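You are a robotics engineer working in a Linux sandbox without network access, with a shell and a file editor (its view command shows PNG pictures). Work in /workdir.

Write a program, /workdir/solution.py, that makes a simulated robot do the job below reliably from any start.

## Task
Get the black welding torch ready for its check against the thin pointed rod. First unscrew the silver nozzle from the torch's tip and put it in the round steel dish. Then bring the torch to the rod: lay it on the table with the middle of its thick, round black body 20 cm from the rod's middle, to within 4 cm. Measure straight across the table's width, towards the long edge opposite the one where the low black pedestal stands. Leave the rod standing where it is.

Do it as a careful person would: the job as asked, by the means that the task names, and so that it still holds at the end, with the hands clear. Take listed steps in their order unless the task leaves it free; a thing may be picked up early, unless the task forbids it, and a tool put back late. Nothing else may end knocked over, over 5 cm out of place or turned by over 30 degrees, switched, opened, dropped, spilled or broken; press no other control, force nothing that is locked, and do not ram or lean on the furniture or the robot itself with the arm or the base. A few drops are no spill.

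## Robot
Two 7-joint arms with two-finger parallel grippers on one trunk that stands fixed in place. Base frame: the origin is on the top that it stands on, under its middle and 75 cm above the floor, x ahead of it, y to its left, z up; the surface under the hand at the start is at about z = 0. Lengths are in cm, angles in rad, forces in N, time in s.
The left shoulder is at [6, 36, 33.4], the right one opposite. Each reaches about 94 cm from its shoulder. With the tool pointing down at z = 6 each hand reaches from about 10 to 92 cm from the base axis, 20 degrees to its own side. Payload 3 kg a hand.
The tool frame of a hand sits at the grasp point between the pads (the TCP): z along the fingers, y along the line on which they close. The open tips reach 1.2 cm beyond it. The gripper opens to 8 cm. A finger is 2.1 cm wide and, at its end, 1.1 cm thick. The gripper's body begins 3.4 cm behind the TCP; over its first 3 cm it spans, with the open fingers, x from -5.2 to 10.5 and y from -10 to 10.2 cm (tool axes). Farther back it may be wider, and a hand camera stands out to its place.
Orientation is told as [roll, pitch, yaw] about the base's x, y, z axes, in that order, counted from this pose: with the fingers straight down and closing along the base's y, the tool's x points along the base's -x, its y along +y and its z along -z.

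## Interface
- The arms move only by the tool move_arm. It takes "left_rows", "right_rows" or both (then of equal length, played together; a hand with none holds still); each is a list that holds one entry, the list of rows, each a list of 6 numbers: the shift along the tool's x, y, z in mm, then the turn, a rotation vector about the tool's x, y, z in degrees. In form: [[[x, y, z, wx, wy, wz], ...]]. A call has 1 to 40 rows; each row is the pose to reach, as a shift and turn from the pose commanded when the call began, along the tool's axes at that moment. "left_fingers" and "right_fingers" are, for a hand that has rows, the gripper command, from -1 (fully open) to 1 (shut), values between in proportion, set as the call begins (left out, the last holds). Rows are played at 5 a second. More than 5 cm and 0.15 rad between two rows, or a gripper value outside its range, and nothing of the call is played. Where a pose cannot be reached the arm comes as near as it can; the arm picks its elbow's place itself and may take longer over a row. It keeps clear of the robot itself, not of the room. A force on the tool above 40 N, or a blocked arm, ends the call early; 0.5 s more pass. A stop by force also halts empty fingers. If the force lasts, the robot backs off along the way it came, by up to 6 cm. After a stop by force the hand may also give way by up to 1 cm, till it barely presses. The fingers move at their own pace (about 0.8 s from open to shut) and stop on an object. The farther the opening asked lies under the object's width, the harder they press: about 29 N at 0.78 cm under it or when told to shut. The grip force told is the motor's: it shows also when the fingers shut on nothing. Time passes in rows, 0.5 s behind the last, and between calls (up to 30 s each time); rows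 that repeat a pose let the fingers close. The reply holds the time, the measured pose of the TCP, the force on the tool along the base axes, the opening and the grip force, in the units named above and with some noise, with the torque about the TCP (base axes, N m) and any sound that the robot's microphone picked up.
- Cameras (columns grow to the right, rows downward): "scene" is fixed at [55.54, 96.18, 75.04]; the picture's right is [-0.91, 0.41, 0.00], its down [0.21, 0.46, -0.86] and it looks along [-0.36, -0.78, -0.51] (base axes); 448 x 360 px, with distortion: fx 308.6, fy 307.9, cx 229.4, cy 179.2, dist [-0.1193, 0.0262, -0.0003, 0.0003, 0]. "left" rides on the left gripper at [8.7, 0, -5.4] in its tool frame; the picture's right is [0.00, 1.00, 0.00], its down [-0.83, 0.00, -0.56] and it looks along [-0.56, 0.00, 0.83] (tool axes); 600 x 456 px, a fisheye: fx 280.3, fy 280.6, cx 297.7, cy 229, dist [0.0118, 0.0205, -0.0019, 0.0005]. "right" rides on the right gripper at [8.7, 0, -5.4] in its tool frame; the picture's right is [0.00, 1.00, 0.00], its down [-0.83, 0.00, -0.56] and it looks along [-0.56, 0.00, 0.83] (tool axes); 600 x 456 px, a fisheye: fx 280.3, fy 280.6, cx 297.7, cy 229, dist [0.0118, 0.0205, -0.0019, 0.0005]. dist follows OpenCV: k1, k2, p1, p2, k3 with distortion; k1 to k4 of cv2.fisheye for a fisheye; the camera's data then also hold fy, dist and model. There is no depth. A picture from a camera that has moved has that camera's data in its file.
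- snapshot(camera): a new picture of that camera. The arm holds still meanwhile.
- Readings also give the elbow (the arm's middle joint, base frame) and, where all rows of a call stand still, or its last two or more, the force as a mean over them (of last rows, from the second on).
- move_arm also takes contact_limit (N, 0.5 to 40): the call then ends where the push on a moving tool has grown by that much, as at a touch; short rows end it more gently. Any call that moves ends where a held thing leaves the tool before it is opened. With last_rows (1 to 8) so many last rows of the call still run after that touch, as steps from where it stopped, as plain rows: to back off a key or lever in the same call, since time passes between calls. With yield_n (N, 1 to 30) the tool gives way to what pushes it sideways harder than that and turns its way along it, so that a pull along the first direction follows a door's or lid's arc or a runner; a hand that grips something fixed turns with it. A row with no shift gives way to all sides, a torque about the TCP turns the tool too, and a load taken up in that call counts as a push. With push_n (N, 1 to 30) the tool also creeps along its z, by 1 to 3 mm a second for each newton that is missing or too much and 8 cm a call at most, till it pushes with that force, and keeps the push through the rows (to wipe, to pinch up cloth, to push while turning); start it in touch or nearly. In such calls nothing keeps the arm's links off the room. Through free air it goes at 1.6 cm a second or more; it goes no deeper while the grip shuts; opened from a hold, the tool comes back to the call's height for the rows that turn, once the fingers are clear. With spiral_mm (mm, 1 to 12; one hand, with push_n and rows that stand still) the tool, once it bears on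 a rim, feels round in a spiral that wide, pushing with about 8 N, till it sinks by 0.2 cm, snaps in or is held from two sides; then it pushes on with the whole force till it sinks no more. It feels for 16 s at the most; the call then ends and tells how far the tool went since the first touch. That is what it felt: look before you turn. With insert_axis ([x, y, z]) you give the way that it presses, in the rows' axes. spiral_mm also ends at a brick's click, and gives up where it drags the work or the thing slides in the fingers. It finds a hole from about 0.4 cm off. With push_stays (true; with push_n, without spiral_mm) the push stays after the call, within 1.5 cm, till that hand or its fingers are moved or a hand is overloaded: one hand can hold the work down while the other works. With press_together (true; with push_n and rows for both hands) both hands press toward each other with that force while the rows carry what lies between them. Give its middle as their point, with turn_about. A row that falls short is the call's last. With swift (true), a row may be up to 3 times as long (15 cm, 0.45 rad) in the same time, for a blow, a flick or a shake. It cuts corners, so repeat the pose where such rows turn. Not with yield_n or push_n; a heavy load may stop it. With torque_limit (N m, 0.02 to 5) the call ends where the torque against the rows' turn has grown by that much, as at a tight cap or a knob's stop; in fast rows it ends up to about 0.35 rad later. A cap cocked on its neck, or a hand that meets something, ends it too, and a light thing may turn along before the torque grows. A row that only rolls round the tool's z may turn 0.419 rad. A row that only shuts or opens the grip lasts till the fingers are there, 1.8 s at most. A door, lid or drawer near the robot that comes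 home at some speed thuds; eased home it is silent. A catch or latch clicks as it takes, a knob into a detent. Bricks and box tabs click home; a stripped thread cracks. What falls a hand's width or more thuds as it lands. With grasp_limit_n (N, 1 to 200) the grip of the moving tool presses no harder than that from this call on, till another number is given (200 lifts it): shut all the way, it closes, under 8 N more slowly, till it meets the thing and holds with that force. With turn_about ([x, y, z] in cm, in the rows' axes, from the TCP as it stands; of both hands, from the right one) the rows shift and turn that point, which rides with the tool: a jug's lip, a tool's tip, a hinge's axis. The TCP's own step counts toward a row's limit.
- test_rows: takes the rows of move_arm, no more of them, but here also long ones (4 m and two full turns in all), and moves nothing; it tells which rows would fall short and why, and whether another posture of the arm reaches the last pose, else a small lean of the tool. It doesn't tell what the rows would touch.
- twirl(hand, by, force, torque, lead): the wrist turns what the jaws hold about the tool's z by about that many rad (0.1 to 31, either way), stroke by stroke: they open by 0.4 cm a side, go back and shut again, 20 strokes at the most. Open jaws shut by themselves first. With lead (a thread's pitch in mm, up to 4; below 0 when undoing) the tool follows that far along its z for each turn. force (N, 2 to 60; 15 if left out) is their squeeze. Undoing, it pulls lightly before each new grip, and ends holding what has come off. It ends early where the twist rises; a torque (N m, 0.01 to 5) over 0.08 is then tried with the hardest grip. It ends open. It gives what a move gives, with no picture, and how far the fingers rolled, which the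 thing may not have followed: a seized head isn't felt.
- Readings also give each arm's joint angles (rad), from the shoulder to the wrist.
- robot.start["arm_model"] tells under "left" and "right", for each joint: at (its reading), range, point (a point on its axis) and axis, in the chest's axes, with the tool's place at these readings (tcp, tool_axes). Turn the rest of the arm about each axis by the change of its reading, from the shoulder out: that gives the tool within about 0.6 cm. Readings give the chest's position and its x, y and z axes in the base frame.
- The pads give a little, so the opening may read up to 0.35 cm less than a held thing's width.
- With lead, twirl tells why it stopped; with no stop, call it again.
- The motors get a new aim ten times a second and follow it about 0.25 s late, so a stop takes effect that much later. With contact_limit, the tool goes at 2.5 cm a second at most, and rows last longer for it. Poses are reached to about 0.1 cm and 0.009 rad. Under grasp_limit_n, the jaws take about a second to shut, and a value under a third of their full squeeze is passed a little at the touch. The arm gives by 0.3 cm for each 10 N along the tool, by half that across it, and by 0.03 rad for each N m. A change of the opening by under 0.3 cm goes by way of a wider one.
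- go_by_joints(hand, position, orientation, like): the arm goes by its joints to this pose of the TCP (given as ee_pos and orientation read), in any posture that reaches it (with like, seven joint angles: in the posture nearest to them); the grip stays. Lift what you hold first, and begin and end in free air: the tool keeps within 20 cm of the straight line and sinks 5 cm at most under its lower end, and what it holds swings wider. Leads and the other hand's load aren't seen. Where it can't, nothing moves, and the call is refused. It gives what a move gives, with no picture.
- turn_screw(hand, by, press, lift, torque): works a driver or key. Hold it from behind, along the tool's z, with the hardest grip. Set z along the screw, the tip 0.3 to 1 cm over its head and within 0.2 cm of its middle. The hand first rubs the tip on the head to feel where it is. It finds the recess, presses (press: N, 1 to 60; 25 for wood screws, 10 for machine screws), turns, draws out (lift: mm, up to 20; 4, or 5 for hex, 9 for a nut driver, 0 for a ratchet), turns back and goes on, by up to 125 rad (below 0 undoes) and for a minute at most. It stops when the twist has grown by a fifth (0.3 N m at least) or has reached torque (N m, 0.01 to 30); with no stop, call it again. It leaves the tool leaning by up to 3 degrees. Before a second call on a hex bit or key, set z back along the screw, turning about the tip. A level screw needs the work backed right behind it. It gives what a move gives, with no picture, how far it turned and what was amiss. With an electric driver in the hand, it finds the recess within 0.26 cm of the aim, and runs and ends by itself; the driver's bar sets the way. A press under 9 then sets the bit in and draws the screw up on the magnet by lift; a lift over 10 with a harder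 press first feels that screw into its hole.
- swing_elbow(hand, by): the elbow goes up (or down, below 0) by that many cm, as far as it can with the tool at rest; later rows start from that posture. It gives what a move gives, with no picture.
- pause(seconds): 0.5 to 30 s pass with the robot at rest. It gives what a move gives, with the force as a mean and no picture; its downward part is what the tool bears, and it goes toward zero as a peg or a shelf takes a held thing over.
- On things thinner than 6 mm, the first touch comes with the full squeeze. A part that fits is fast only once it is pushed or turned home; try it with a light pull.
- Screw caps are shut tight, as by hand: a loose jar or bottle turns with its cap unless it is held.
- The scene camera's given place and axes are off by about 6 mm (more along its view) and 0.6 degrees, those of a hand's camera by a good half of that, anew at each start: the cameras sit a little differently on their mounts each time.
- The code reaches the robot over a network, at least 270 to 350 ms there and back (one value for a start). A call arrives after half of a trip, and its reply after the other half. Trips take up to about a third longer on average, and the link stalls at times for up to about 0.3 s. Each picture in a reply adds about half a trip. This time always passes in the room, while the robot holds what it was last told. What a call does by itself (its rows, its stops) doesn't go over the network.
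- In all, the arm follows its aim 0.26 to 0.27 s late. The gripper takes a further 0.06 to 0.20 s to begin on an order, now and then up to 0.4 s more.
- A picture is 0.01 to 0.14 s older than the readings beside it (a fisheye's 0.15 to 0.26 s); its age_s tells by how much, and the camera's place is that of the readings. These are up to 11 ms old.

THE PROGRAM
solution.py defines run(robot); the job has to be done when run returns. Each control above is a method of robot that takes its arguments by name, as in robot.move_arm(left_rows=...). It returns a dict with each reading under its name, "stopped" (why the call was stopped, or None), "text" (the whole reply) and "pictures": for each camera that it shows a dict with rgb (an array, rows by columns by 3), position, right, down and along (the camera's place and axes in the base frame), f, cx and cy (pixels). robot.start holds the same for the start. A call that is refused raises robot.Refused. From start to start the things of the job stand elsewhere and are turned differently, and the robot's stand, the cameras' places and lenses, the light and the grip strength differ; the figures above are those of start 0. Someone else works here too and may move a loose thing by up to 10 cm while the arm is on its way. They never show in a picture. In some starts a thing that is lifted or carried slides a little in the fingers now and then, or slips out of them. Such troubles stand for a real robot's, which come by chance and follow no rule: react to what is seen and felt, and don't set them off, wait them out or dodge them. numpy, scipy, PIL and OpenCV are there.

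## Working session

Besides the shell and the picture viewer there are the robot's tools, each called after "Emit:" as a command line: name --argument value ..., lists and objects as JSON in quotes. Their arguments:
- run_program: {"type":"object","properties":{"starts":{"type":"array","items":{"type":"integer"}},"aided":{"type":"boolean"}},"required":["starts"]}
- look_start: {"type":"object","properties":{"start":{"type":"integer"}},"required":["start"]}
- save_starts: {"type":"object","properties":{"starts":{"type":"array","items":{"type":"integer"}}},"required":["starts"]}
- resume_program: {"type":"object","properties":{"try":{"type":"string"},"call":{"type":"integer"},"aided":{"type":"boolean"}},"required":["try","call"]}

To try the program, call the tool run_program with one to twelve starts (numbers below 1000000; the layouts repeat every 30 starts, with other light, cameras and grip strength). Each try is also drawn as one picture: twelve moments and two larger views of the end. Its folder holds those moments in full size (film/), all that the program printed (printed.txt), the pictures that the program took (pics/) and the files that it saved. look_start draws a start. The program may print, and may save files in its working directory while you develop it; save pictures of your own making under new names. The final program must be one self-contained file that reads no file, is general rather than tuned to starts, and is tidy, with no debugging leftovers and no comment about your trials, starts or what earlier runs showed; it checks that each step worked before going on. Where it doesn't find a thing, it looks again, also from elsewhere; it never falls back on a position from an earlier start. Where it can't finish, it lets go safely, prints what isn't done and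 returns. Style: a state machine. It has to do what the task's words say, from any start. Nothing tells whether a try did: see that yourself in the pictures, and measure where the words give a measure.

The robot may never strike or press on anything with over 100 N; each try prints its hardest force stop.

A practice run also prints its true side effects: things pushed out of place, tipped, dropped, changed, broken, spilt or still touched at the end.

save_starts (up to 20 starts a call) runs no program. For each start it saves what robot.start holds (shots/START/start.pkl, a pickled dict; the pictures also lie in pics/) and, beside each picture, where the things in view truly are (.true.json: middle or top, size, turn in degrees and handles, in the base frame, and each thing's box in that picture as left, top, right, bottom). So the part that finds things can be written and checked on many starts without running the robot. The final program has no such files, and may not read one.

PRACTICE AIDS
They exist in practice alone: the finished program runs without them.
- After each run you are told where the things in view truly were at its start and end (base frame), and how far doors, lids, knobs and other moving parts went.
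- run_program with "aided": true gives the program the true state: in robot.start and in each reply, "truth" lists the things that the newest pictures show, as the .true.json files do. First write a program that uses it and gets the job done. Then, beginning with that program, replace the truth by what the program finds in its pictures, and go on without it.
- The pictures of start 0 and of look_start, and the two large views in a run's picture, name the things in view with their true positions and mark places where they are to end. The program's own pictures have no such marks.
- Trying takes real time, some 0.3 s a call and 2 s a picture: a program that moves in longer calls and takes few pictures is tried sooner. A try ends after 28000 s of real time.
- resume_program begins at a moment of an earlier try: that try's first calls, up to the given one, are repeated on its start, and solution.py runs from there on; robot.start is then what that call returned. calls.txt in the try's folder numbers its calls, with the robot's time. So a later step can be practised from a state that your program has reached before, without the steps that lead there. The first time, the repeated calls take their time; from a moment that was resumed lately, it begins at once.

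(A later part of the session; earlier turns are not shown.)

```bash
cd /workdir; cat > dump.py <<'E'
import pickle, json, numpy as np
np.set_printoptions(precision=2, suppress=True, linewidth=200)
s=pickle.load(open('shots/0/start.pkl','rb'))
for k,v in s.items():
    if k=='pictures':
        for c,p in v.items(): print(c,{kk:(vv if kk!='rgb' else vv.shape) for kk,vv in p.items()})
    else: print(k,repr(v))
for i in range(30):
    try: s=pickle.load(open(f'shots/{i}/start.pkl','rb'))
    except: continue
    t=json.load(open(f'shots/{i}/pics/000_scene.true.json'))
    print(i, s['left_ee_pos'], s['right_ee_pos'], s['left_orientation'], s['pictures']['scene']['position'], s['pictures']['scene']['along'])
    for th in t['things']: print('    ',{k:v for k,v in th.items() if k!='box'})
E
python3 dump.py
```

```text
stopped None
text 'clock: 0.0\nleft_ee_pos: [65.08, 19.61, 29.83]\nleft_orientation: [0.0, 0.0, 0.0]\nleft_force: [0.2, 0.4, -0.5]\nleft_moment: [-0.01, -0.04, -0.01]\nleft_gripper_width: 7.98\nleft_grip_force: 0.1\nleft_joint angles: [0.192, 0.225, 0.084, 1.864, -0.021, 1.052, 0.286]\nleft_elbow: [20.81, 32.36, 62.36]\nright_ee_pos: [49.85, -24.59, 30.34]\nright_orientation: [-0.002, 0.0, 0.002]\nright_force: [0.2, 0.9, -0.2]\nright_moment: [0.03, 0.02, 0.0]\nright_gripper_width: 8.0\nright_grip_force: 0.1\nright_joint angles: [-0.08, -0.262, 0.325, 2.423, 0.099, 0.97, 0.176]\nright_elbow: [5.63, -33.54, 66.08]\nchest position: [0.0, 0.0, 33.4]\nchest axes: [[1.0, 0.0004, 0.0], [-0.0004, 1.0, 0.0], [0.0, 0.0, 1.0]]'
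clock 0.0
left_ee_pos [65.08, 19.61, 29.83]
left_orientation [0.0, 0.0, 0.0]
left_force [0.2, 0.4, -0.5]
left_moment [-0.01, -0.04, -0.01]
left_gripper_width 7.98
left_grip_force 0.1
left_joint angles [0.192, 0.225, 0.084, 1.864, -0.021, 1.052, 0.286]
left_elbow [20.81, 32.36, 62.36]
right_ee_pos [49.85, -24.59, 30.34]
right_orientation [-0.002, 0.0, 0.002]
right_force [0.2, 0.9, -0.2]
right_moment [0.03, 0.02, 0.0]
right_gripper_width 8.0
right_grip_force 0.1
right_joint angles [-0.08, -0.262, 0.325, 2.423, 0.099, 0.97, 0.176]
right_elbow [5.63, -33.54, 66.08]
chest position [0.0, 0.0, 33.4]
chest axes [[1.0, 0.0004, 0.0], [-0.0004, 1.0, 0.0], [0.0, 0.0, 1.0]]
scene {'position': array([55.54, 96.18, 75.04]), 'right': array([-0.91,  0.41,  0.  ]), 'down': array([ 0.21,  0.46, -0.86]), 'along': array([-0.36, -0.78, -0.51]), 'f': 308.6, 'cx': 229.4, 'cy': 179.2, 'fy': 307.9, 'dist': array([-0.12,  0.03, -0.  ,  0.  ,  0.  ]), 'model': 'radial', 'age_s': 0.019, 'rgb': (360, 448, 3)}
right {'position': array([ 41.13, -24.65,  35.72]), 'right': array([-0.,  1., -0.]), 'down': array([0.83, 0.  , 0.56]), 'along': array([ 0.56,  0.  , -0.83]), 'f': 280.3, 'cx': 297.7, 'cy': 229.0, 'fy': 280.6, 'dist': array([ 0.01,  0.02, -0.  ,  0.  ]), 'model': 'fisheye', 'age_s': 0.2, 'rgb': (456, 600, 3)}
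left {'position': array([56.37, 19.58, 35.16]), 'right': array([-0.,  1.,  0.]), 'down': array([0.83, 0.  , 0.56]), 'along': array([ 0.56,  0.  , -0.83]), 'f': 280.3, 'cx': 297.7, 'cy': 229.0, 'fy': 280.6, 'dist': array([ 0.01,  0.02, -0.  ,  0.  ]), 'model': 'fisheye', 'age_s': 0.219, 'rgb': (456, 600, 3)}
arm_model {'left': {'at': [0.19268, 0.2248, 0.08412, 1.86436, -0.02164, 1.05331, 0.28588], 'range': [[-2.86234, 2.86234], [-1.72788, 1.72788], [-2.86234, 2.86234], [0.10472, 3.03687], [-2.86234, 2.86234], [-0.57596, 3.12414], [-3.64774, 2.07694]], 'point': [[6.0, 36.0, 0.0], [6.0, 36.0, 0.0], [12.91, 34.65, 30.81], [20.65, 32.44, 28.98], [56.63, 22.06, 17.15], [56.63, 22.06, 17.15], [65.08, 19.58, 6.45]], 'axis': [[0.0, 0.0, -1.0], [0.1915, 0.9815, 0.0], [-0.2188, 0.0427, -0.9748], [0.2713, 0.9623, -0.0187], [-0.8339, 0.2447, 0.4947], [0.2816, 0.9595, 0.0001], [0.0, -0.0001, 1.0]], 'slides': [False, False, False, False, False, False, False], 'tcp': [65.08, 19.58, -3.55], 'tool_axes': [[-1.0, -0.0004, 0.0], [-0.0004, 1.0, 0.0001], [0.0, 0.0001, -1.0]]}, 'right': {'at': [-0.08046, -0.2625, 0.32428, 2.42252, 0.09913, 0.97093, 0.1768], 'range': [[-2.86234, 2.86234], [-1.72788, 1.72788], [-2.86234, 2.86234], [0.10472, 3.03687], [-2.86234, 2.86234], [-0.57596, 3.12414], [-3.64774, 2.07694]], 'point': [[6.0, -36.0, 0.0], [6.0, -36.0, 0.0], [-2.17, -35.34, 30.52], [5.57, -33.33, 32.55], [41.18, -26.13, 17.64], [41.18, -26.13, 17.64], [49.84, -24.59, 6.94]], 'axis': [[0.0, 0.0, 1.0], [0.0803, 0.9968, 0.0], [-0.2587, 0.0208, 0.9657], [-0.2306, 0.9695, -0.0827], [0.8125, 0.1451, -0.5646], [-0.1765, 0.9843, -0.001], [0.0, -0.001, -1.0]], 'slides': [False, False, False, False, False, False, False], 'tcp': [49.84, -24.6, -3.06], 'tool_axes': [[-1.0, -0.0006, 0.0], [-0.0006, 1.0, -0.001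], [0.0, -0.001, -1.0]]}}
0 [65.08, 19.61, 29.83] [49.85, -24.59, 30.34] [0.0, 0.0, 0.0] [55.54 96.18 75.04] [-0.36 -0.78 -0.51]
     {'name': 'welding torch', 'centre': [48.3, -3.2, 3.9], 'size': [21.4, 9.8, 32.8], 'yaw': 26.0, 'tilt': 92, 'foot_top_z': [-4.1, 11.8]}
     {'name': 'gas nozzle', 'centre': [34.1, 4.6, 1.1], 'size': [2.0, 2.0, 5.2], 'yaw': 26.0, 'tilt': 92, 'foot_top_z': [-0.2, 2.3]}
     {'name': 'steel parts dish', 'centre': [20.8, 23.2, 2.1], 'size': [15.0, 14.6, 4.2], 'yaw': 100.0, 'tilt': 0, 'foot_top_z': [0.0, 4.2]}
     {'name': 'welding table top', 'top': [7.1, 7.1, 0.0], 'size': [116.0, 76.0], 'yaw': -45.0}
1 [64.12, 20.83, 34.36] [50.11, -29.31, 33.91] [0.0, 0.0, 0.0] [144.45  17.55 116.9 ] [-0.74 -0.08 -0.67]
     {'name': 'welding torch', 'centre': [51.9, -21.4, 3.9], 'size': [21.4, 9.8, 32.8], 'yaw': -19.0, 'tilt': 92, 'foot_top_z': [-4.1, 11.8]}
     {'name': 'gas nozzle', 'centre': [47.4, -5.9, 1.1], 'size': [2.0, 2.0, 5.2], 'yaw': -19.0, 'tilt': 92, 'foot_top_z': [-0.2, 2.3]}
     {'name': 'steel parts dish', 'centre': [48.1, 40.1, 2.1], 'size': [15.0, 14.6, 4.2], 'yaw': -72.0, 'tilt': 0, 'foot_top_z': [0.0, 4.2]}
     {'name': 'welding table top', 'top': [30.0, 15.0, 0.0], 'size': [116.0, 76.0], 'yaw': -90.0}
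     {'name': 'contact tip', 'centre': [50.6, 40.9, 1.7], 'size': [0.8, 2.8, 0.7], 'yaw': 33.0, 'tilt': 0, 'foot_top_z': [1.4, 2.1]}
     {'name': 'contact tip', 'centre': [49.0, 40.4, 1.7], 'size': [0.8, 2.8, 0.7], 'yaw': 28.0, 'tilt': 0, 'foot_top_z': [1.4, 2.1]}
     {'name': 'contact tip', 'centre': [47.3, 39.8, 1.7], 'size': [0.8, 2.8, 0.7], 'yaw': 23.0, 'tilt': 0, 'foot_top_z': [1.4, 2.1]}
     {'name': 'contact tip', 'centre': [45.7, 39.3, 1.7], 'size': [0.8, 2.8, 0.7], 'yaw': 18.0, 'tilt': 0, 'foot_top_z': [1.4, 2.1]}
2 [64.21, 14.45, 30.59] [51.92, -39.83, 33.41] [0.0, 0.0, 0.0] [137.43   3.46 124.34] [-0.67 -0.02 -0.74]
     {'name': 'welding torch', 'centre': [51.9, -26.4, 3.9], 'size': [21.4, 9.8, 32.8], 'yaw': -19.0, 'tilt': 92, 'foot_top_z': [-4.1, 11.8]}
     {'name': 'gas nozzle', 'centre': [47.4, -10.9, 1.1], 'size': [2.0, 2.0, 5.2], 'yaw': -19.0, 'tilt': 92, 'foot_top_z': [-0.2, 2.3]}
     {'name': 'steel parts dish', 'centre': [49.1, 41.7, 2.1], 'size': [15.0, 14.6, 4.2], 'yaw': 82.0, 'tilt': 0, 'foot_top_z': [0.0, 4.2]}
     {'name': 'welding table top', 'top': [30.0, 10.0, 0.0], 'size': [116.0, 76.0], 'yaw': -90.0}
     {'name': 'contact tip', 'centre': [51.6, 41.4, 1.7], 'size': [0.8, 2.8, 0.7], 'yaw': 172.0, 'tilt': 0, 'foot_top_z': [1.4, 2.1]}
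     {'name': 'contact tip', 'centre': [49.9, 41.6, 1.7], 'size': [0.8, 2.8, 0.7], 'yaw': 177.0, 'tilt': 0, 'foot_top_z': [1.4, 2.1]}
     {'name': 'contact tip', 'centre': [48.2, 41.8, 1.7], 'size': [0.8, 2.8, 0.7], 'yaw': -178.0, 'tilt': 0, 'foot_top_z': [1.4, 2.1]}
     {'name': 'contact tip', 'centre': [46.5, 42.0, 1.7], 'size': [0.8, 2.8, 0.7], 'yaw': -173.0, 'tilt': 0, 'foot_top_z': [1.4, 2.1]}
3 [68.27, 2.48, 30.2] [35.69, -41.8, 35.56] [0.0, 0.0, 0.0] [ 89.94 -61.77  87.93] [-0.45  0.44 -0.78]
     {'name': 'welding torch', 'centre': [51.9, -26.4, 3.9], 'size': [21.4, 9.8, 32.8], 'yaw': -19.0, 'tilt': 92, 'foot_top_z': [-4.1, 11.8]}
     {'name': 'gas nozzle', 'centre': [47.4, -10.9, 1.1], 'size': [2.0, 2.0, 5.2], 'yaw': -19.0, 'tilt': 92, 'foot_top_z': [-0.2, 2.3]}
     {'name': 'steel parts dish', 'centre': [57.5, 9.4, 2.1], 'size': [15.0, 14.6, 4.2], 'yaw': -112.0, 'tilt': 0, 'foot_top_z': [0.0, 4.2]}
     {'name': 'welding table top', 'top': [30.0, 10.0, 0.0], 'size': [116.0, 76.0], 'yaw': -90.0}
     {'name': 'contact tip', 'centre': [59.9, 8.4, 1.7], 'size': [0.8, 2.8, 0.7], 'yaw': -7.0, 'tilt': 0, 'foot_top_z': [1.4, 2.1]}
     {'name': 'contact tip', 'centre': [58.3, 9.1, 1.7], 'size': [0.8, 2.8, 0.7], 'yaw': -12.0, 'tilt': 0, 'foot_top_z': [1.4, 2.1]}
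     {'name': 'contact tip', 'centre': [56.8, 9.7, 1.7], 'size': [0.8, 2.8, 0.7], 'yaw': -17.0, 'tilt': 0, 'foot_top_z': [1.4, 2.1]}
     {'name': 'contact tip', 'centre': [55.2, 10.3, 1.7], 'size': [0.8, 2.8, 0.7], 'yaw': -22.0, 'tilt': 0, 'foot_top_z': [1.4, 2.1]}
     {'name': 'thin pointed rod', 'centre': [30.4, -13.8, 6.9], 'size': [4.0, 4.0, 13.7], 'yaw': -78.0, 'tilt': 0, 'foot_top_z': [0.0, 13.7]}
4 [66.97, 5.14, 25.52] [49.13, -45.82, 29.13] [0.0, 0.0, 0.0] [158.05 -94.96 113.16] [-0.65  0.48 -0.59]
     {'name': 'welding torch', 'centre': [51.9, -26.4, 3.9], 'size': [21.4, 9.8, 32.8], 'yaw': -19.0, 'tilt': 92, 'foot_top_z': [-4.1, 11.8]}
     {'name': 'gas nozzle', 'centre': [47.4, -10.9, 1.1], 'size': [2.0, 2.0, 5.2], 'yaw': -19.0, 'tilt': 92, 'foot_top_z': [-0.2, 2.3]}
     {'name': 'steel parts dish', 'centre': [28.6, 25.9, 2.1], 'size': [15.0, 14.6, 4.2], 'yaw': -159.0, 'tilt': 0, 'foot_top_z': [0.0, 4.2]}
     {'name': 'welding table top', 'top': [30.0, 10.0, 0.0], 'size': [116.0, 76.0], 'yaw': -90.0}
     {'name': 'thin pointed rod', 'centre': [31.5, -5.4, 6.9], 'size': [4.0, 4.0, 13.7], 'yaw': -78.0, 'tilt': 0, 'foot_top_z': [0.0, 13.7]}
5 [55.74, 5.24, 32.37] [45.49, -38.69, 34.58] [0.0, 0.0, 0.0] [110.14  41.85  97.18] [-0.67 -0.28 -0.68]
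     {'name': 'welding torch', 'centre': [51.9, -21.4, 3.9], 'size': [21.4, 9.8, 32.8], 'yaw': -19.0, 'tilt': 92, 'foot_top_z': [-4.1, 11.8]}
     {'name': 'gas nozzle', 'centre': [47.4, -5.9, 1.1], 'size': [2.0, 2.0, 5.2], 'yaw': -19.0, 'tilt': 92, 'foot_top_z': [-0.2, 2.3]}
     {'name': 'steel parts dish', 'centre': [57.5, 8.6, 2.1], 'size': [15.0, 14.6, 4.2], 'yaw': -80.0, 'tilt': 0, 'foot_top_z': [0.0, 4.2]}
     {'name': 'welding table top', 'top': [30.0, 15.0, 0.0], 'size': [116.0, 76.0], 'yaw': -90.0}
     {'name': 'contact tip', 'centre': [55.0, 8.2, 1.7], 'size': [0.8, 2.8, 0.7], 'yaw': 10.0, 'tilt': 0, 'foot_top_z': [1.4, 2.1]}
     {'name': 'contact tip', 'centre': [56.7, 8.5, 1.7], 'size': [0.8, 2.8, 0.7], 'yaw': 15.0, 'tilt': 0, 'foot_top_z': [1.4, 2.1]}
     {'name': 'contact tip', 'centre': [58.4, 8.8, 1.7], 'size': [0.8, 2.8, 0.7], 'yaw': 20.0, 'tilt': 0, 'foot_top_z': [1.4, 2.1]}
     {'name': 'contact tip', 'centre': [60.1, 9.1, 1.7], 'size': [0.8, 2.8, 0.7], 'yaw': 25.0, 'tilt': 0, 'foot_top_z': [1.4, 2.1]}
     {'name': 'thin pointed rod', 'centre': [29.7, 2.1, 6.9], 'size': [4.0, 4.0, 13.7], 'yaw': -78.0, 'tilt': 0, 'foot_top_z': [0.0, 13.7]}
6 [56.31, 11.63, 31.87] [45.01, -38.48, 34.67] [0.0, 0.0, 0.0] [115.88 -19.89  89.54] [-0.7   0.12 -0.71]
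     {'name': 'welding torch', 'centre': [51.9, -26.4, 3.9], 'size': [21.4, 9.8, 32.8], 'yaw': -19.0, 'tilt': 92, 'foot_top_z': [-4.1, 11.8]}
     {'name': 'gas nozzle', 'centre': [47.4, -10.9, 1.1], 'size': [2.0, 2.0, 5.2], 'yaw': -19.0, 'tilt': 92, 'foot_top_z': [-0.2, 2.3]}
     {'name': 'steel parts dish', 'centre': [43.0, 18.5, 2.1], 'size': [15.0, 14.6, 4.2], 'yaw': 103.0, 'tilt': 0, 'foot_top_z': [0.0, 4.2]}
     {'name': 'welding table top', 'top': [30.0, 10.0, 0.0], 'size': [116.0, 76.0], 'yaw': -90.0}
     {'name': 'contact tip', 'centre': [45.4, 19.1, 1.7], 'size': [0.8, 2.8, 0.7], 'yaw': -167.0, 'tilt': 0, 'foot_top_z': [1.4, 2.1]}
     {'name': 'contact tip', 'centre': [43.8, 18.7, 1.7], 'size': [0.8, 2.8, 0.7], 'yaw': -162.0, 'tilt': 0, 'foot_top_z': [1.4, 2.1]}
     {'name': 'contact tip', 'centre': [42.1, 18.3, 1.7], 'size': [0.8, 2.8, 0.7], 'yaw': -157.0, 'tilt': 0, 'foot_top_z': [1.4, 2.1]}
     {'name': 'contact tip', 'centre': [40.5, 17.9, 1.7], 'size': [0.8, 2.8, 0.7], 'yaw': -152.0, 'tilt': 0, 'foot_top_z': [1.4, 2.1]}
     {'name': 'thin pointed rod', 'centre': [31.1, 4.1, 6.9], 'size': [4.0, 4.0, 13.7], 'yaw': -78.0, 'tilt': 0, 'foot_top_z': [0.0, 13.7]}
7 [62.0, 14.79, 28.17] [54.74, -40.71, 29.58] [0.0, 0.0, 0.0] [113.42   3.72  98.58] [-0.68 -0.05 -0.73]
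     {'name': 'welding torch', 'centre': [51.9, -26.4, 3.9], 'size': [21.4, 9.8, 32.8], 'yaw': -19.0, 'tilt': 92, 'foot_top_z': [-4.1, 11.8]}
     {'name': 'gas nozzle', 'centre': [47.4, -10.9, 1.1], 'size': [2.0, 2.0, 5.2], 'yaw': -19.0, 'tilt': 92, 'foot_top_z': [-0.2, 2.3]}
     {'name': 'steel parts dish', 'centre': [55.3, 32.3, 2.1], 'size': [15.0, 14.6, 4.2], 'yaw': 152.0, 'tilt': 0, 'foot_top_z': [0.0, 4.2]}
     {'name': 'contact tip', 'centre': [54.1, 30.0, 1.7], 'size': [0.8, 2.8, 0.7], 'yaw': -103.0, 'tilt': 0, 'foot_top_z': [1.4, 2.1]}
     {'name': 'contact tip', 'centre': [54.9, 31.5, 1.7], 'size': [0.8, 2.8, 0.7], 'yaw': -108.0, 'tilt': 0, 'foot_top_z': [1.4, 2.1]}
     {'name': 'contact tip', 'centre': [55.7, 33.0, 1.7], 'size': [0.8, 2.8, 0.7], 'yaw': -113.0, 'tilt': 0, 'foot_top_z': [1.4, 2.1]}
     {'name': 'contact tip', 'centre': [56.5, 34.5, 1.7], 'size': [0.8, 2.8, 0.7], 'yaw': -118.0, 'tilt': 0, 'foot_top_z': [1.4, 2.1]}
     {'name': 'thin pointed rod', 'centre': [37.5, 3.0, 6.9], 'size': [4.0, 4.0, 13.7], 'yaw': -78.0, 'tilt': 0, 'foot_top_z': [0.0, 13.7]}
8 [56.17, 16.69, 28.5] [45.24, -32.96, 30.2] [0.0, 0.0, 0.0] [146.84  39.21 110.37] [-0.77 -0.21 -0.6 ]
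     {'name': 'welding torch', 'centre': [51.9, -21.4, 3.9], 'size': [21.4, 9.8, 32.8], 'yaw': -19.0, 'tilt': 92, 'foot_top_z': [-4.1, 11.8]}
     {'name': 'gas nozzle', 'centre': [47.4, -5.9, 1.1], 'size': [2.0, 2.0, 5.2], 'yaw': -19.0, 'tilt': 92, 'foot_top_z': [-0.2, 2.3]}
     {'name': 'steel parts dish', 'centre': [42.9, 43.0, 2.1], 'size': [15.0, 14.6, 4.2], 'yaw': 178.0, 'tilt': 0, 'foot_top_z': [0.0, 4.2]}
     {'name': 'welding table top', 'top': [30.0, 15.0, 0.0], 'size': [116.0, 76.0], 'yaw': -90.0}
     {'name': 'thin pointed rod', 'centre': [31.0, -11.7, 6.9], 'size': [4.0, 4.0, 13.7], 'yaw': -78.0, 'tilt': 0, 'foot_top_z': [0.0, 13.7]}
     {'name': 'contact tip', 'centre': [42.8, 40.4, 1.7], 'size': [0.8, 2.8, 0.7], 'yaw': -77.0, 'tilt': 0, 'foot_top_z': [1.4, 2.1]}
     {'name': 'contact tip', 'centre': [42.9, 42.1, 1.7], 'size': [0.8, 2.8, 0.7], 'yaw': -82.0, 'tilt': 0, 'foot_top_z': [1.4, 2.1]}
     {'name': 'contact tip', 'centre': [42.9, 43.8, 1.7], 'size': [0.8, 2.8, 0.7], 'yaw': -87.0, 'tilt': 0, 'foot_top_z': [1.4, 2.1]}
     {'name': 'contact tip', 'centre': [43.0, 45.5, 1.7], 'size': [0.8, 2.8, 0.7], 'yaw': -92.0, 'tilt': 0, 'foot_top_z': [1.4, 2.1]}
9 [66.97, 5.18, 26.68] [55.94, -39.0, 33.55] [0.0, 0.0, 0.0] [ 44.1  109.02  81.6 ] [-0.21 -0.75 -0.62]
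     {'name': 'welding torch', 'centre': [51.9, -26.4, 3.9], 'size': [21.4, 9.8, 32.8], 'yaw': -19.0, 'tilt': 92, 'foot_top_z': [-4.1, 11.8]}
     {'name': 'gas nozzle', 'centre': [47.4, -10.9, 1.1], 'size': [2.0, 2.0, 5.2], 'yaw': -19.0, 'tilt': 92, 'foot_top_z': [-0.2, 2.3]}
     {'name': 'steel parts dish', 'centre': [60.2, 2.4, 2.1], 'size': [15.0, 14.6, 4.2], 'yaw': -84.0, 'tilt': 0, 'foot_top_z': [0.0, 4.2]}
     {'name': 'welding table top', 'top': [30.0, 10.0, 0.0], 'size': [116.0, 76.0], 'yaw': -90.0}
     {'name': 'contact tip', 'centre': [62.8, 2.7, 1.7], 'size': [0.8, 2.8, 0.7], 'yaw': 21.0, 'tilt': 0, 'foot_top_z': [1.4, 2.1]}
     {'name': 'contact tip', 'centre': [61.1, 2.5, 1.7], 'size': [0.8, 2.8, 0.7], 'yaw': 16.0, 'tilt': 0, 'foot_top_z': [1.4, 2.1]}
     {'name': 'contact tip', 'centre': [59.4, 2.3, 1.7], 'size': [0.8, 2.8, 0.7], 'yaw': 11.0, 'tilt': 0, 'foot_top_z': [1.4, 2.1]}
     {'name': 'contact tip', 'centre': [57.7, 2.1, 1.7], 'size': [0.8, 2.8, 0.7], 'yaw': 6.0, 'tilt': 0, 'foot_top_z': [1.4, 2.1]}
< truncated lines 113-186 >
...g torch', 'centre': [51.9, -26.4, 3.9], 'size': [21.4, 9.8, 32.8], 'yaw': -19.0, 'tilt': 92, 'foot_top_z': [-4.1, 11.8]}
     {'name': 'gas nozzle', 'centre': [47.4, -10.9, 1.1], 'size': [2.0, 2.0, 5.2], 'yaw': -19.0, 'tilt': 92, 'foot_top_z': [-0.2, 2.3]}
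     {'name': 'steel parts dish', 'centre': [38.3, 34.1, 2.1], 'size': [15.0, 14.6, 4.2], 'yaw': -21.0, 'tilt': 0, 'foot_top_z': [0.0, 4.2]}
     {'name': 'welding table top', 'top': [30.0, 10.0, 0.0], 'size': [116.0, 76.0], 'yaw': -90.0}
     {'name': 'thin pointed rod', 'centre': [30.0, -3.4, 6.9], 'size': [4.0, 4.0, 13.7], 'yaw': -78.0, 'tilt': 0, 'foot_top_z': [0.0, 13.7]}
     {'name': 'contact tip', 'centre': [37.4, 31.8, 1.7], 'size': [0.8, 2.8, 0.7], 'yaw': 69.0, 'tilt': 0, 'foot_top_z': [1.4, 2.1]}
     {'name': 'contact tip', 'centre': [38.0, 33.4, 1.7], 'size': [0.8, 2.8, 0.7], 'yaw': 74.0, 'tilt': 0, 'foot_top_z': [1.4, 2.1]}
     {'name': 'contact tip', 'centre': [38.6, 34.9, 1.7], 'size': [0.8, 2.8, 0.7], 'yaw': 79.0, 'tilt': 0, 'foot_top_z': [1.4, 2.1]}
19 [55.55, 7.05, 35.38] [46.72, -44.1, 26.99] [0.0, 0.0, 0.0] [105.2  -50.72  82.28] [-0.59  0.37 -0.72]
     {'name': 'welding torch', 'centre': [51.9, -26.4, 3.9], 'size': [21.4, 9.8, 32.8], 'yaw': -19.0, 'tilt': 92, 'foot_top_z': [-4.1, 11.8]}
     {'name': 'gas nozzle', 'centre': [47.4, -10.9, 1.1], 'size': [2.0, 2.0, 5.2], 'yaw': -19.0, 'tilt': 92, 'foot_top_z': [-0.2, 2.3]}
     {'name': 'steel parts dish', 'centre': [56.7, 11.9, 2.1], 'size': [15.0, 14.6, 4.2], 'yaw': 100.0, 'tilt': 0, 'foot_top_z': [0.0, 4.2]}
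     {'name': 'welding table top', 'top': [30.0, 10.0, 0.0], 'size': [116.0, 76.0], 'yaw': -90.0}
     {'name': 'contact tip', 'centre': [54.1, 11.5, 1.7], 'size': [0.8, 2.8, 0.7], 'yaw': -155.0, 'tilt': 0, 'foot_top_z': [1.4, 2.1]}
     {'name': 'contact tip', 'centre': [55.8, 11.7, 1.7], 'size': [0.8, 2.8, 0.7], 'yaw': -160.0, 'tilt': 0, 'foot_top_z': [1.4, 2.1]}
     {'name': 'contact tip', 'centre': [57.5, 12.0, 1.7], 'size': [0.8, 2.8, 0.7], 'yaw': -165.0, 'tilt': 0, 'foot_top_z': [1.4, 2.1]}
     {'name': 'contact tip', 'centre': [59.2, 12.3, 1.7], 'size': [0.8, 2.8, 0.7], 'yaw': -170.0, 'tilt': 0, 'foot_top_z': [1.4, 2.1]}
     {'name': 'thin pointed rod', 'centre': [41.8, 6.0, 6.9], 'size': [4.0, 4.0, 13.7], 'yaw': -78.0, 'tilt': 0, 'foot_top_z': [0.0, 13.7]}
20 [64.94, 17.17, 28.69] [55.92, -41.49, 35.57] [0.0, 0.0, 0.0] [ 21.99 112.98  74.86] [ 0.02 -0.8  -0.6 ]
     {'name': 'welding torch', 'centre': [51.9, -26.4, 3.9], 'size': [21.4, 9.8, 32.8], 'yaw': -19.0, 'tilt': 92, 'foot_top_z': [-4.1, 11.8]}
     {'name': 'gas nozzle', 'centre': [47.4, -10.9, 1.1], 'size': [2.0, 2.0, 5.2], 'yaw': -19.0, 'tilt': 92, 'foot_top_z': [-0.2, 2.3]}
     {'name': 'steel parts dish', 'centre': [44.3, 37.2, 2.1], 'size': [15.0, 14.6, 4.2], 'yaw': 39.0, 'tilt': 0, 'foot_top_z': [0.0, 4.2]}
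     {'name': 'welding table top', 'top': [30.0, 10.0, 0.0], 'size': [116.0, 76.0], 'yaw': -90.0}
     {'name': 'contact tip', 'centre': [45.9, 35.3, 1.7], 'size': [0.8, 2.8, 0.7], 'yaw': 129.0, 'tilt': 0, 'foot_top_z': [1.4, 2.1]}
     {'name': 'contact tip', 'centre': [44.8, 36.6, 1.7], 'size': [0.8, 2.8, 0.7], 'yaw': 134.0, 'tilt': 0, 'foot_top_z': [1.4, 2.1]}
     {'name': 'thin pointed rod', 'centre': [39.1, 2.9, 6.9], 'size': [4.0, 4.0, 13.7], 'yaw': -78.0, 'tilt': 0, 'foot_top_z': [0.0, 13.7]}
     {'name': 'contact tip', 'centre': [43.7, 37.9, 1.7], 'size': [0.8, 2.8, 0.7], 'yaw': 139.0, 'tilt': 0, 'foot_top_z': [1.4, 2.1]}
     {'name': 'contact tip', 'centre': [42.7, 39.2, 1.7], 'size': [0.8, 2.8, 0.7], 'yaw': 144.0, 'tilt': 0, 'foot_top_z': [1.4, 2.1]}
21 [59.99, 9.82, 28.61] [55.32, -39.68, 30.43] [0.0, 0.0, 0.0] [117.34  55.66  79.51] [-0.69 -0.39 -0.6 ]
     {'name': 'welding torch', 'centre': [51.9, -26.4, 3.9], 'size': [21.4, 9.8, 32.8], 'yaw': -19.0, 'tilt': 92, 'foot_top_z': [-4.1, 11.8]}
     {'name': 'gas nozzle', 'centre': [47.4, -10.9, 1.1], 'size': [2.0, 2.0, 5.2], 'yaw': -19.0, 'tilt': 92, 'foot_top_z': [-0.2, 2.3]}
     {'name': 'steel parts dish', 'centre': [59.5, 38.5, 2.1], 'size': [15.0, 14.6, 4.2], 'yaw': 75.0, 'tilt': 0, 'foot_top_z': [0.0, 4.2]}
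     {'name': 'welding table top', 'top': [30.0, 10.0, 0.0], 'size': [116.0, 76.0], 'yaw': -90.0}
     {'name': 'thin pointed rod', 'centre': [39.1, 3.7, 6.9], 'size': [4.0, 4.0, 13.7], 'yaw': -78.0, 'tilt': 0, 'foot_top_z': [0.0, 13.7]}
     {'name': 'contact tip', 'centre': [61.9, 37.8, 1.7], 'size': [0.8, 2.8, 0.7], 'yaw': 165.0, 'tilt': 0, 'foot_top_z': [1.4, 2.1]}
     {'name': 'contact tip', 'centre': [60.3, 38.3, 1.7], 'size': [0.8, 2.8, 0.7], 'yaw': 170.0, 'tilt': 0, 'foot_top_z': [1.4, 2.1]}
     {'name': 'contact tip', 'centre': [58.6, 38.7, 1.7], 'size': [0.8, 2.8, 0.7], 'yaw': 175.0, 'tilt': 0, 'foot_top_z': [1.4, 2.1]}
     {'name': 'contact tip', 'centre': [57.0, 39.2, 1.7], 'size': [0.8, 2.8, 0.7], 'yaw': 180.0, 'tilt': 0, 'foot_top_z': [1.4, 2.1]}
22 [54.63, 10.15, 34.99] [50.51, -26.12, 30.39] [0.0, 0.0, 0.0] [92.61 68.18 96.49] [-0.59 -0.46 -0.67]
     {'name': 'welding torch', 'centre': [46.9, -21.4, 3.9], 'size': [21.4, 9.8, 32.8], 'yaw': -19.0, 'tilt': 92, 'foot_top_z': [-4.1, 11.8]}
     {'name': 'gas nozzle', 'centre': [42.4, -5.9, 1.1], 'size': [2.0, 2.0, 5.2], 'yaw': -19.0, 'tilt': 92, 'foot_top_z': [-0.2, 2.3]}
     {'name': 'steel parts dish', 'centre': [43.8, 23.9, 2.1], 'size': [15.0, 14.6, 4.2], 'yaw': 155.0, 'tilt': 0, 'foot_top_z': [0.0, 4.2]}
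     {'name': 'welding table top', 'top': [25.0, 15.0, 0.0], 'size': [116.0, 76.0], 'yaw': -90.0}
     {'name': 'contact tip', 'centre': [42.7, 21.5, 1.7], 'size': [0.8, 2.8, 0.7], 'yaw': -100.0, 'tilt': 0, 'foot_top_z': [1.4, 2.1]}
     {'name': 'contact tip', 'centre': [43.4, 23.1, 1.7], 'size': [0.8, 2.8, 0.7], 'yaw': -105.0, 'tilt': 0, 'foot_top_z': [1.4, 2.1]}
     {'name': 'contact tip', 'centre': [44.1, 24.6, 1.7], 'size': [0.8, 2.8, 0.7], 'yaw': -110.0, 'tilt': 0, 'foot_top_z': [1.4, 2.1]}
     {'name': 'contact tip', 'centre': [44.9, 26.2, 1.7], 'size': [0.8, 2.8, 0.7], 'yaw': -115.0, 'tilt': 0, 'foot_top_z': [1.4, 2.1]}
23 [60.26, 21.97, 27.15] [57.65, -35.0, 34.38] [0.0, 0.0, 0.0] [156.17   6.42 100.74] [-0.81 -0.02 -0.59]
     {'name': 'welding torch', 'centre': [51.9, -21.4, 3.9], 'size': [21.4, 9.8, 32.8], 'yaw': -19.0, 'tilt': 92, 'foot_top_z': [-4.1, 11.8]}
     {'name': 'gas nozzle', 'centre': [47.4, -5.9, 1.1], 'size': [2.0, 2.0, 5.2], 'yaw': -19.0, 'tilt': 92, 'foot_top_z': [-0.2, 2.3]}
     {'name': 'steel parts dish', 'centre': [52.6, 44.2, 2.1], 'size': [15.0, 14.6, 4.2], 'yaw': 24.0, 'tilt': 0, 'foot_top_z': [0.0, 4.2]}
     {'name': 'welding table top', 'top': [30.0, 15.0, 0.0], 'size': [116.0, 76.0], 'yaw': -90.0}
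     {'name': 'contact tip', 'centre': [53.6, 41.9, 1.7], 'size': [0.8, 2.8, 0.7], 'yaw': 114.0, 'tilt': 0, 'foot_top_z': [1.4, 2.1]}
     {'name': 'thin pointed rod', 'centre': [41.8, 9.3, 6.9], 'size': [4.0, 4.0, 13.7], 'yaw': -78.0, 'tilt': 0, 'foot_top_z': [0.0, 13.7]}
     {'name': 'contact tip', 'centre': [52.9, 43.5, 1.7], 'size': [0.8, 2.8, 0.7], 'yaw': 119.0, 'tilt': 0, 'foot_top_z': [1.4, 2.1]}
     {'name': 'contact tip', 'centre': [52.2, 45.0, 1.7], 'size': [0.8, 2.8, 0.7], 'yaw': 124.0, 'tilt': 0, 'foot_top_z': [1.4, 2.1]}
     {'name': 'contact tip', 'centre': [51.6, 46.6, 1.7], 'size': [0.8, 2.8, 0.7], 'yaw': 129.0, 'tilt': 0, 'foot_top_z': [1.4, 2.1]}
24 [56.09, 23.14, 34.11] [53.49, -31.99, 27.23] [0.0, 0.0, 0.0] [106.49  18.48 105.88] [-0.63 -0.11 -0.77]
     {'name': 'welding torch', 'centre': [51.9, -21.4, 3.9], 'size': [21.4, 9.8, 32.8], 'yaw': -19.0, 'tilt': 92, 'foot_top_z': [-4.1, 11.8]}
     {'name': 'gas nozzle', 'centre': [47.4, -5.9, 1.1], 'size': [2.0, 2.0, 5.2], 'yaw': -19.0, 'tilt': 92, 'foot_top_z': [-0.2, 2.3]}
     {'name': 'steel parts dish', 'centre': [41.7, 41.3, 2.1], 'size': [15.0, 14.6, 4.2], 'yaw': 141.0, 'tilt': 0, 'foot_top_z': [0.0, 4.2]}
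     {'name': 'welding table top', 'top': [30.0, 15.0, 0.0], 'size': [116.0, 76.0], 'yaw': -90.0}
     {'name': 'thin pointed rod', 'centre': [44.2, 11.0, 6.9], 'size': [4.0, 4.0, 13.7], 'yaw': -78.0, 'tilt': 0, 'foot_top_z': [0.0, 13.7]}
     {'name': 'contact tip', 'centre': [40.0, 39.3, 1.7], 'size': [0.8, 2.8, 0.7], 'yaw': -114.0, 'tilt': 0, 'foot_top_z': [1.4, 2.1]}
     {'name': 'contact tip', 'centre': [41.1, 40.6, 1.7], 'size': [0.8, 2.8, 0.7], 'yaw': -119.0, 'tilt': 0, 'foot_top_z': [1.4, 2.1]}
     {'name': 'contact tip', 'centre': [42.2, 41.9, 1.7], 'size': [0.8, 2.8, 0.7], 'yaw': -124.0, 'tilt': 0, 'foot_top_z': [1.4, 2.1]}
     {'name': 'contact tip', 'centre': [43.2, 43.3, 1.7], 'size': [0.8, 2.8, 0.7], 'yaw': -128.0, 'tilt': 0, 'foot_top_z': [1.4, 2.1]}
25 [55.02, 17.78, 34.58] [54.95, -28.83, 28.15] [0.0, 0.0, 0.0] [122.65 -25.61 132.63] [-0.52  0.21 -0.83]
     {'name': 'welding torch', 'centre': [51.9, -26.4, 3.9], 'size': [21.4, 9.8, 32.8], 'yaw': -19.0, 'tilt': 92, 'foot_top_z': [-4.1, 11.8]}
     {'name': 'gas nozzle', 'centre': [47.4, -10.9, 1.1], 'size': [2.0, 2.0, 5.2], 'yaw': -19.0, 'tilt': 92, 'foot_top_z': [-0.2, 2.3]}
     {'name': 'steel parts dish', 'centre': [56.0, 44.9, 2.1], 'size': [15.0, 14.6, 4.2], 'yaw': 119.0, 'tilt': 0, 'foot_top_z': [0.0, 4.2]}
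     {'name': 'welding table top', 'top': [30.0, 10.0, 0.0], 'size': [116.0, 76.0], 'yaw': -90.0}
     {'name': 'thin pointed rod', 'centre': [47.7, 5.0, 6.9], 'size': [4.0, 4.0, 13.7], 'yaw': -78.0, 'tilt': 0, 'foot_top_z': [0.0, 13.7]}
     {'name': 'contact tip', 'centre': [53.7, 43.6, 1.7], 'size': [0.8, 2.8, 0.7], 'yaw': -136.0, 'tilt': 0, 'foot_top_z': [1.4, 2.1]}
     {'name': 'contact tip', 'centre': [55.2, 44.5, 1.7], 'size': [0.8, 2.8, 0.7], 'yaw': -141.0, 'tilt': 0, 'foot_top_z': [1.4, 2.1]}
     {'name': 'contact tip', 'centre': [56.7, 45.3, 1.7], 'size': [0.8, 2.8, 0.7], 'yaw': -146.0, 'tilt': 0, 'foot_top_z': [1.4, 2.1]}
     {'name': 'contact tip', 'centre': [58.2, 46.1, 1.7], 'size': [0.8, 2.8, 0.7], 'yaw': -151.0, 'tilt': 0, 'foot_top_z': [1.4, 2.1]}
26 [51.49, 9.72, 26.86] [44.1, -31.08, 35.09] [0.0, 0.0, 0.0] [128.88  76.51 110.97] [-0.64 -0.44 -0.63]
     {'name': 'welding torch', 'centre': [51.9, -26.4, 3.9], 'size': [21.4, 9.8, 32.8], 'yaw': -19.0, 'tilt': 92, 'foot_top_z': [-4.1, 11.8]}
     {'name': 'gas nozzle', 'centre': [47.4, -10.9, 1.1], 'size': [2.0, 2.0, 5.2], 'yaw': -19.0, 'tilt': 92, 'foot_top_z': [-0.2, 2.3]}
     {'name': 'steel parts dish', 'centre': [49.2, 33.1, 2.1], 'size': [15.0, 14.6, 4.2], 'yaw': 77.0, 'tilt': 0, 'foot_top_z': [0.0, 4.2]}
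     {'name': 'welding table top', 'top': [30.0, 10.0, 0.0], 'size': [116.0, 76.0], 'yaw': -90.0}
     {'name': 'thin pointed rod', 'centre': [28.8, 6.1, 6.9], 'size': [4.0, 4.0, 13.7], 'yaw': -78.0, 'tilt': 0, 'foot_top_z': [0.0, 13.7]}
     {'name': 'contact tip', 'centre': [51.6, 32.5, 1.7], 'size': [0.8, 2.8, 0.7], 'yaw': 167.0, 'tilt': 0, 'foot_top_z': [1.4, 2.1]}
     {'name': 'contact tip', 'centre': [50.0, 32.9, 1.7], 'size': [0.8, 2.8, 0.7], 'yaw': 172.0, 'tilt': 0, 'foot_top_z': [1.4, 2.1]}
     {'name': 'contact tip', 'centre': [48.3, 33.3, 1.7], 'size': [0.8, 2.8, 0.7], 'yaw': 177.0, 'tilt': 0, 'foot_top_z': [1.4, 2.1]}
     {'name': 'contact tip', 'centre': [46.7, 33.7, 1.7], 'size': [0.8, 2.8, 0.7], 'yaw': -178.0, 'tilt': 0, 'foot_top_z': [1.4, 2.1]}
27 [61.78, -0.8, 30.97] [35.44, -44.49, 33.95] [0.0, 0.0, 0.0] [ 14.1  104.03  85.76] [ 0.01 -0.73 -0.68]
     {'name': 'welding torch', 'centre': [51.9, -31.4, 3.9], 'size': [21.4, 9.8, 32.8], 'yaw': -19.0, 'tilt': 92, 'foot_top_z': [-4.1, 11.8]}
     {'name': 'gas nozzle', 'centre': [47.4, -15.9, 1.1], 'size': [2.0, 2.0, 5.2], 'yaw': -19.0, 'tilt': 92, 'foot_top_z': [-0.2, 2.3]}
     {'name': 'steel parts dish', 'centre': [42.5, 14.2, 2.1], 'size': [15.0, 14.6, 4.2], 'yaw': 14.0, 'tilt': 0, 'foot_top_z': [0.0, 4.2]}
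     {'name': 'welding table top', 'top': [30.0, 5.0, 0.0], 'size': [116.0, 76.0], 'yaw': -90.0}
     {'name': 'contact tip', 'centre': [43.1, 11.8, 1.7], 'size': [0.8, 2.8, 0.7], 'yaw': 104.0, 'tilt': 0, 'foot_top_z': [1.4, 2.1]}
     {'name': 'contact tip', 'centre': [42.7, 13.4, 1.7], 'size': [0.8, 2.8, 0.7], 'yaw': 108.0, 'tilt': 0, 'foot_top_z': [1.4, 2.1]}
     {'name': 'contact tip', 'centre': [42.3, 15.1, 1.7], 'size': [0.8, 2.8, 0.7], 'yaw': 113.0, 'tilt': 0, 'foot_top_z': [1.4, 2.1]}
     {'name': 'contact tip', 'centre': [41.9, 16.7, 1.7], 'size': [0.8, 2.8, 0.7], 'yaw': 118.0, 'tilt': 0, 'foot_top_z': [1.4, 2.1]}
     {'name': 'thin pointed rod', 'centre': [35.4, -7.8, 6.9], 'size': [4.0, 4.0, 13.7], 'yaw': -78.0, 'tilt': 0, 'foot_top_z': [0.0, 13.7]}
28 [61.37, 19.04, 33.54] [48.35, -25.54, 32.03] [0.0, 0.0, 0.0] [119.35  56.46  78.69] [-0.72 -0.38 -0.58]
     {'name': 'welding torch', 'centre': [51.9, -21.4, 3.9], 'size': [21.4, 9.8, 32.8], 'yaw': -19.0, 'tilt': 92, 'foot_top_z': [-4.1, 11.8]}
     {'name': 'gas nozzle', 'centre': [47.4, -5.9, 1.1], 'size': [2.0, 2.0, 5.2], 'yaw': -19.0, 'tilt': 92, 'foot_top_z': [-0.2, 2.3]}
     {'name': 'steel parts dish', 'centre': [59.0, 38.2, 2.1], 'size': [15.0, 14.6, 4.2], 'yaw': -2.0, 'tilt': 0, 'foot_top_z': [0.0, 4.2]}
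     {'name': 'welding table top', 'top': [30.0, 15.0, 0.0], 'size': [116.0, 76.0], 'yaw': -90.0}
     {'name': 'contact tip', 'centre': [58.9, 35.7, 1.7], 'size': [0.8, 2.8, 0.7], 'yaw': 88.0, 'tilt': 0, 'foot_top_z': [1.4, 2.1]}
     {'name': 'contact tip', 'centre': [59.0, 37.4, 1.7], 'size': [0.8, 2.8, 0.7], 'yaw': 93.0, 'tilt': 0, 'foot_top_z': [1.4, 2.1]}
     {'name': 'contact tip', 'centre': [59.0, 39.1, 1.7], 'size': [0.8, 2.8, 0.7], 'yaw': 98.0, 'tilt': 0, 'foot_top_z': [1.4, 2.1]}
     {'name': 'contact tip', 'centre': [59.1, 40.8, 1.7], 'size': [0.8, 2.8, 0.7], 'yaw': 103.0, 'tilt': 0, 'foot_top_z': [1.4, 2.1]}
29 [63.15, 22.95, 28.85] [54.52, -23.34, 30.63] [0.0, 0.0, 0.0] [154.    -5.37 157.67] [-0.66  0.06 -0.75]
     {'name': 'welding torch', 'centre': [46.9, -21.4, 3.9], 'size': [21.4, 9.8, 32.8], 'yaw': -19.0, 'tilt': 92, 'foot_top_z': [-4.1, 11.8]}
     {'name': 'gas nozzle', 'centre': [42.4, -5.9, 1.1], 'size': [2.0, 2.0, 5.2], 'yaw': -19.0, 'tilt': 92, 'foot_top_z': [-0.2, 2.3]}
     {'name': 'steel parts dish', 'centre': [40.5, 42.1, 2.1], 'size': [15.0, 14.6, 4.2], 'yaw': -137.0, 'tilt': 0, 'foot_top_z': [0.0, 4.2]}
     {'name': 'welding table top', 'top': [25.0, 15.0, 0.0], 'size': [116.0, 76.0], 'yaw': -90.0}
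     {'name': 'contact tip', 'centre': [42.3, 40.2, 1.7], 'size': [0.8, 2.8, 0.7], 'yaw': -32.0, 'tilt': 0, 'foot_top_z': [1.4, 2.1]}
     {'name': 'contact tip', 'centre': [41.1, 41.4, 1.7], 'size': [0.8, 2.8, 0.7], 'yaw': -37.0, 'tilt': 0, 'foot_top_z': [1.4, 2.1]}
     {'name': 'contact tip', 'centre': [40.0, 42.7, 1.7], 'size': [0.8, 2.8, 0.7], 'yaw': -42.0, 'tilt': 0, 'foot_top_z': [1.4, 2.1]}
     {'name': 'contact tip', 'centre': [38.8, 43.9, 1.7], 'size': [0.8, 2.8, 0.7], 'yaw': -47.0, 'tilt': 0, 'foot_top_z': [1.4, 2.1]}
```

```bash
cd /workdir; cat > dump.py <<'E'
import pickle, json, numpy as np, glob
for i in range(30):
    s=pickle.load(open(f'shots/{i}/start.pkl','rb'))
    T={}
    for c in ('scene','left','right'):
        for th in json.load(open(f'shots/{i}/pics/000_{c}.true.json'))['things']: T[th['name']]=th
    def g(n):
        if n not in T: return '-'
        t=T[n]; p=t.get('centre',t.get('top')); return f"{p[0]:.0f},{p[1]:.0f},y{t['yaw']:.0f}"
    print(i,'torch',g('welding torch'),'dish',g('steel parts dish'),'rod',g('thin pointed rod'),'table',g('welding table top'),[n for n in T if n not in('welding torch','steel parts dish','thin pointed rod','welding table top','contact tip','gas nozzle')])
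E
python3 dump.py
cat > mont.py <<'E'
import cv2, numpy as np, sys
def mont(files, out, cols, scale=1.0):
    ims=[cv2.imread(f) for f in files]
    ims=[cv2.resize(i,None,fx=scale,fy=scale,interpolation=cv2.INTER_AREA if scale<1 else cv2.INTER_CUBIC) for i in ims]
    h=max(i.shape[0] for i in ims); w=max(i.shape[1] for i in ims)
    rows=(len(ims)+cols-1)//cols
    M=np.zeros((rows*h,cols*w,3),np.uint8)
    for k,i in enumerate(ims):
        M[k//cols*h:k//cols*h+i.shape[0],k%cols*w:k%cols*w+i.shape[1]]=i
    cv2.imwrite(out,M)
if __name__=='__main__':
    mont(sys.argv[4:],sys.argv[1],int(sys.argv[2]),float(sys.argv[3]))
E
mkdir -p v; python3 mont.py v/s1.png 4 1 $(for i in $(seq 0 11); do echo shots/$i/pics/000_scene.png; done)
```

```text
0 torch 48,-3,y26 dish 21,23,y100 rod - table 7,7,y-45 []
1 torch 52,-21,y-19 dish 48,40,y-72 rod - table 30,15,y-90 []
2 torch 52,-26,y-19 dish 49,42,y82 rod - table 30,10,y-90 []
3 torch 52,-26,y-19 dish 58,9,y-112 rod 30,-14,y-78 table 30,10,y-90 []
4 torch 52,-26,y-19 dish 29,26,y-159 rod 32,-5,y-78 table 30,10,y-90 []
5 torch 52,-21,y-19 dish 58,9,y-80 rod 30,2,y-78 table 30,15,y-90 []
6 torch 52,-26,y-19 dish 43,18,y103 rod 31,4,y-78 table 30,10,y-90 []
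7 torch 52,-26,y-19 dish 55,32,y152 rod 38,3,y-78 table - []
8 torch 52,-21,y-19 dish 43,43,y178 rod 31,-12,y-78 table 30,15,y-90 []
9 torch 52,-26,y-19 dish 60,2,y-84 rod - table 30,10,y-90 []
10 torch 52,-31,y-19 dish 40,37,y-74 rod 40,-2,y-78 table 30,5,y-90 []
11 torch 52,-31,y-19 dish 51,14,y-68 rod 38,-1,y-78 table 30,5,y-90 []
12 torch 47,-26,y-19 dish 56,32,y-65 rod 26,-14,y-78 table 25,10,y-90 []
13 torch 52,-21,y-19 dish 54,33,y-44 rod 32,22,y-78 table 30,15,y-90 []
14 torch 52,-26,y-19 dish 52,46,y154 rod 34,-2,y-78 table 30,10,y-90 []
15 torch 52,-21,y-19 dish 55,23,y105 rod 47,12,y-78 table 30,15,y-90 []
16 torch 52,-31,y-19 dish 28,29,y125 rod 40,-8,y-78 table 30,5,y-90 []
17 torch 52,-26,y-19 dish 45,12,y-137 rod 32,-5,y-78 table 30,10,y-90 []
18 torch 52,-26,y-19 dish 38,34,y-21 rod 30,-3,y-78 table 30,10,y-90 []
19 torch 52,-26,y-19 dish 57,12,y100 rod 42,6,y-78 table 30,10,y-90 []
20 torch 52,-26,y-19 dish 44,37,y39 rod 39,3,y-78 table 30,10,y-90 []
21 torch 52,-26,y-19 dish 60,38,y75 rod 39,4,y-78 table 30,10,y-90 []
22 torch 47,-21,y-19 dish 44,24,y155 rod - table 25,15,y-90 []
23 torch 52,-21,y-19 dish 53,44,y24 rod 42,9,y-78 table 30,15,y-90 []
24 torch 52,-21,y-19 dish 42,41,y141 rod 44,11,y-78 table 30,15,y-90 []
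25 torch 52,-26,y-19 dish 56,45,y119 rod 48,5,y-78 table 30,10,y-90 []
26 torch 52,-26,y-19 dish 49,33,y77 rod 29,6,y-78 table 30,10,y-90 []
27 torch 52,-31,y-19 dish 42,14,y14 rod 35,-8,y-78 table 30,5,y-90 []
28 torch 52,-21,y-19 dish 59,38,y-2 rod - table 30,15,y-90 []
29 torch 47,-21,y-19 dish 40,42,y-137 rod - table 25,15,y-90 []
```

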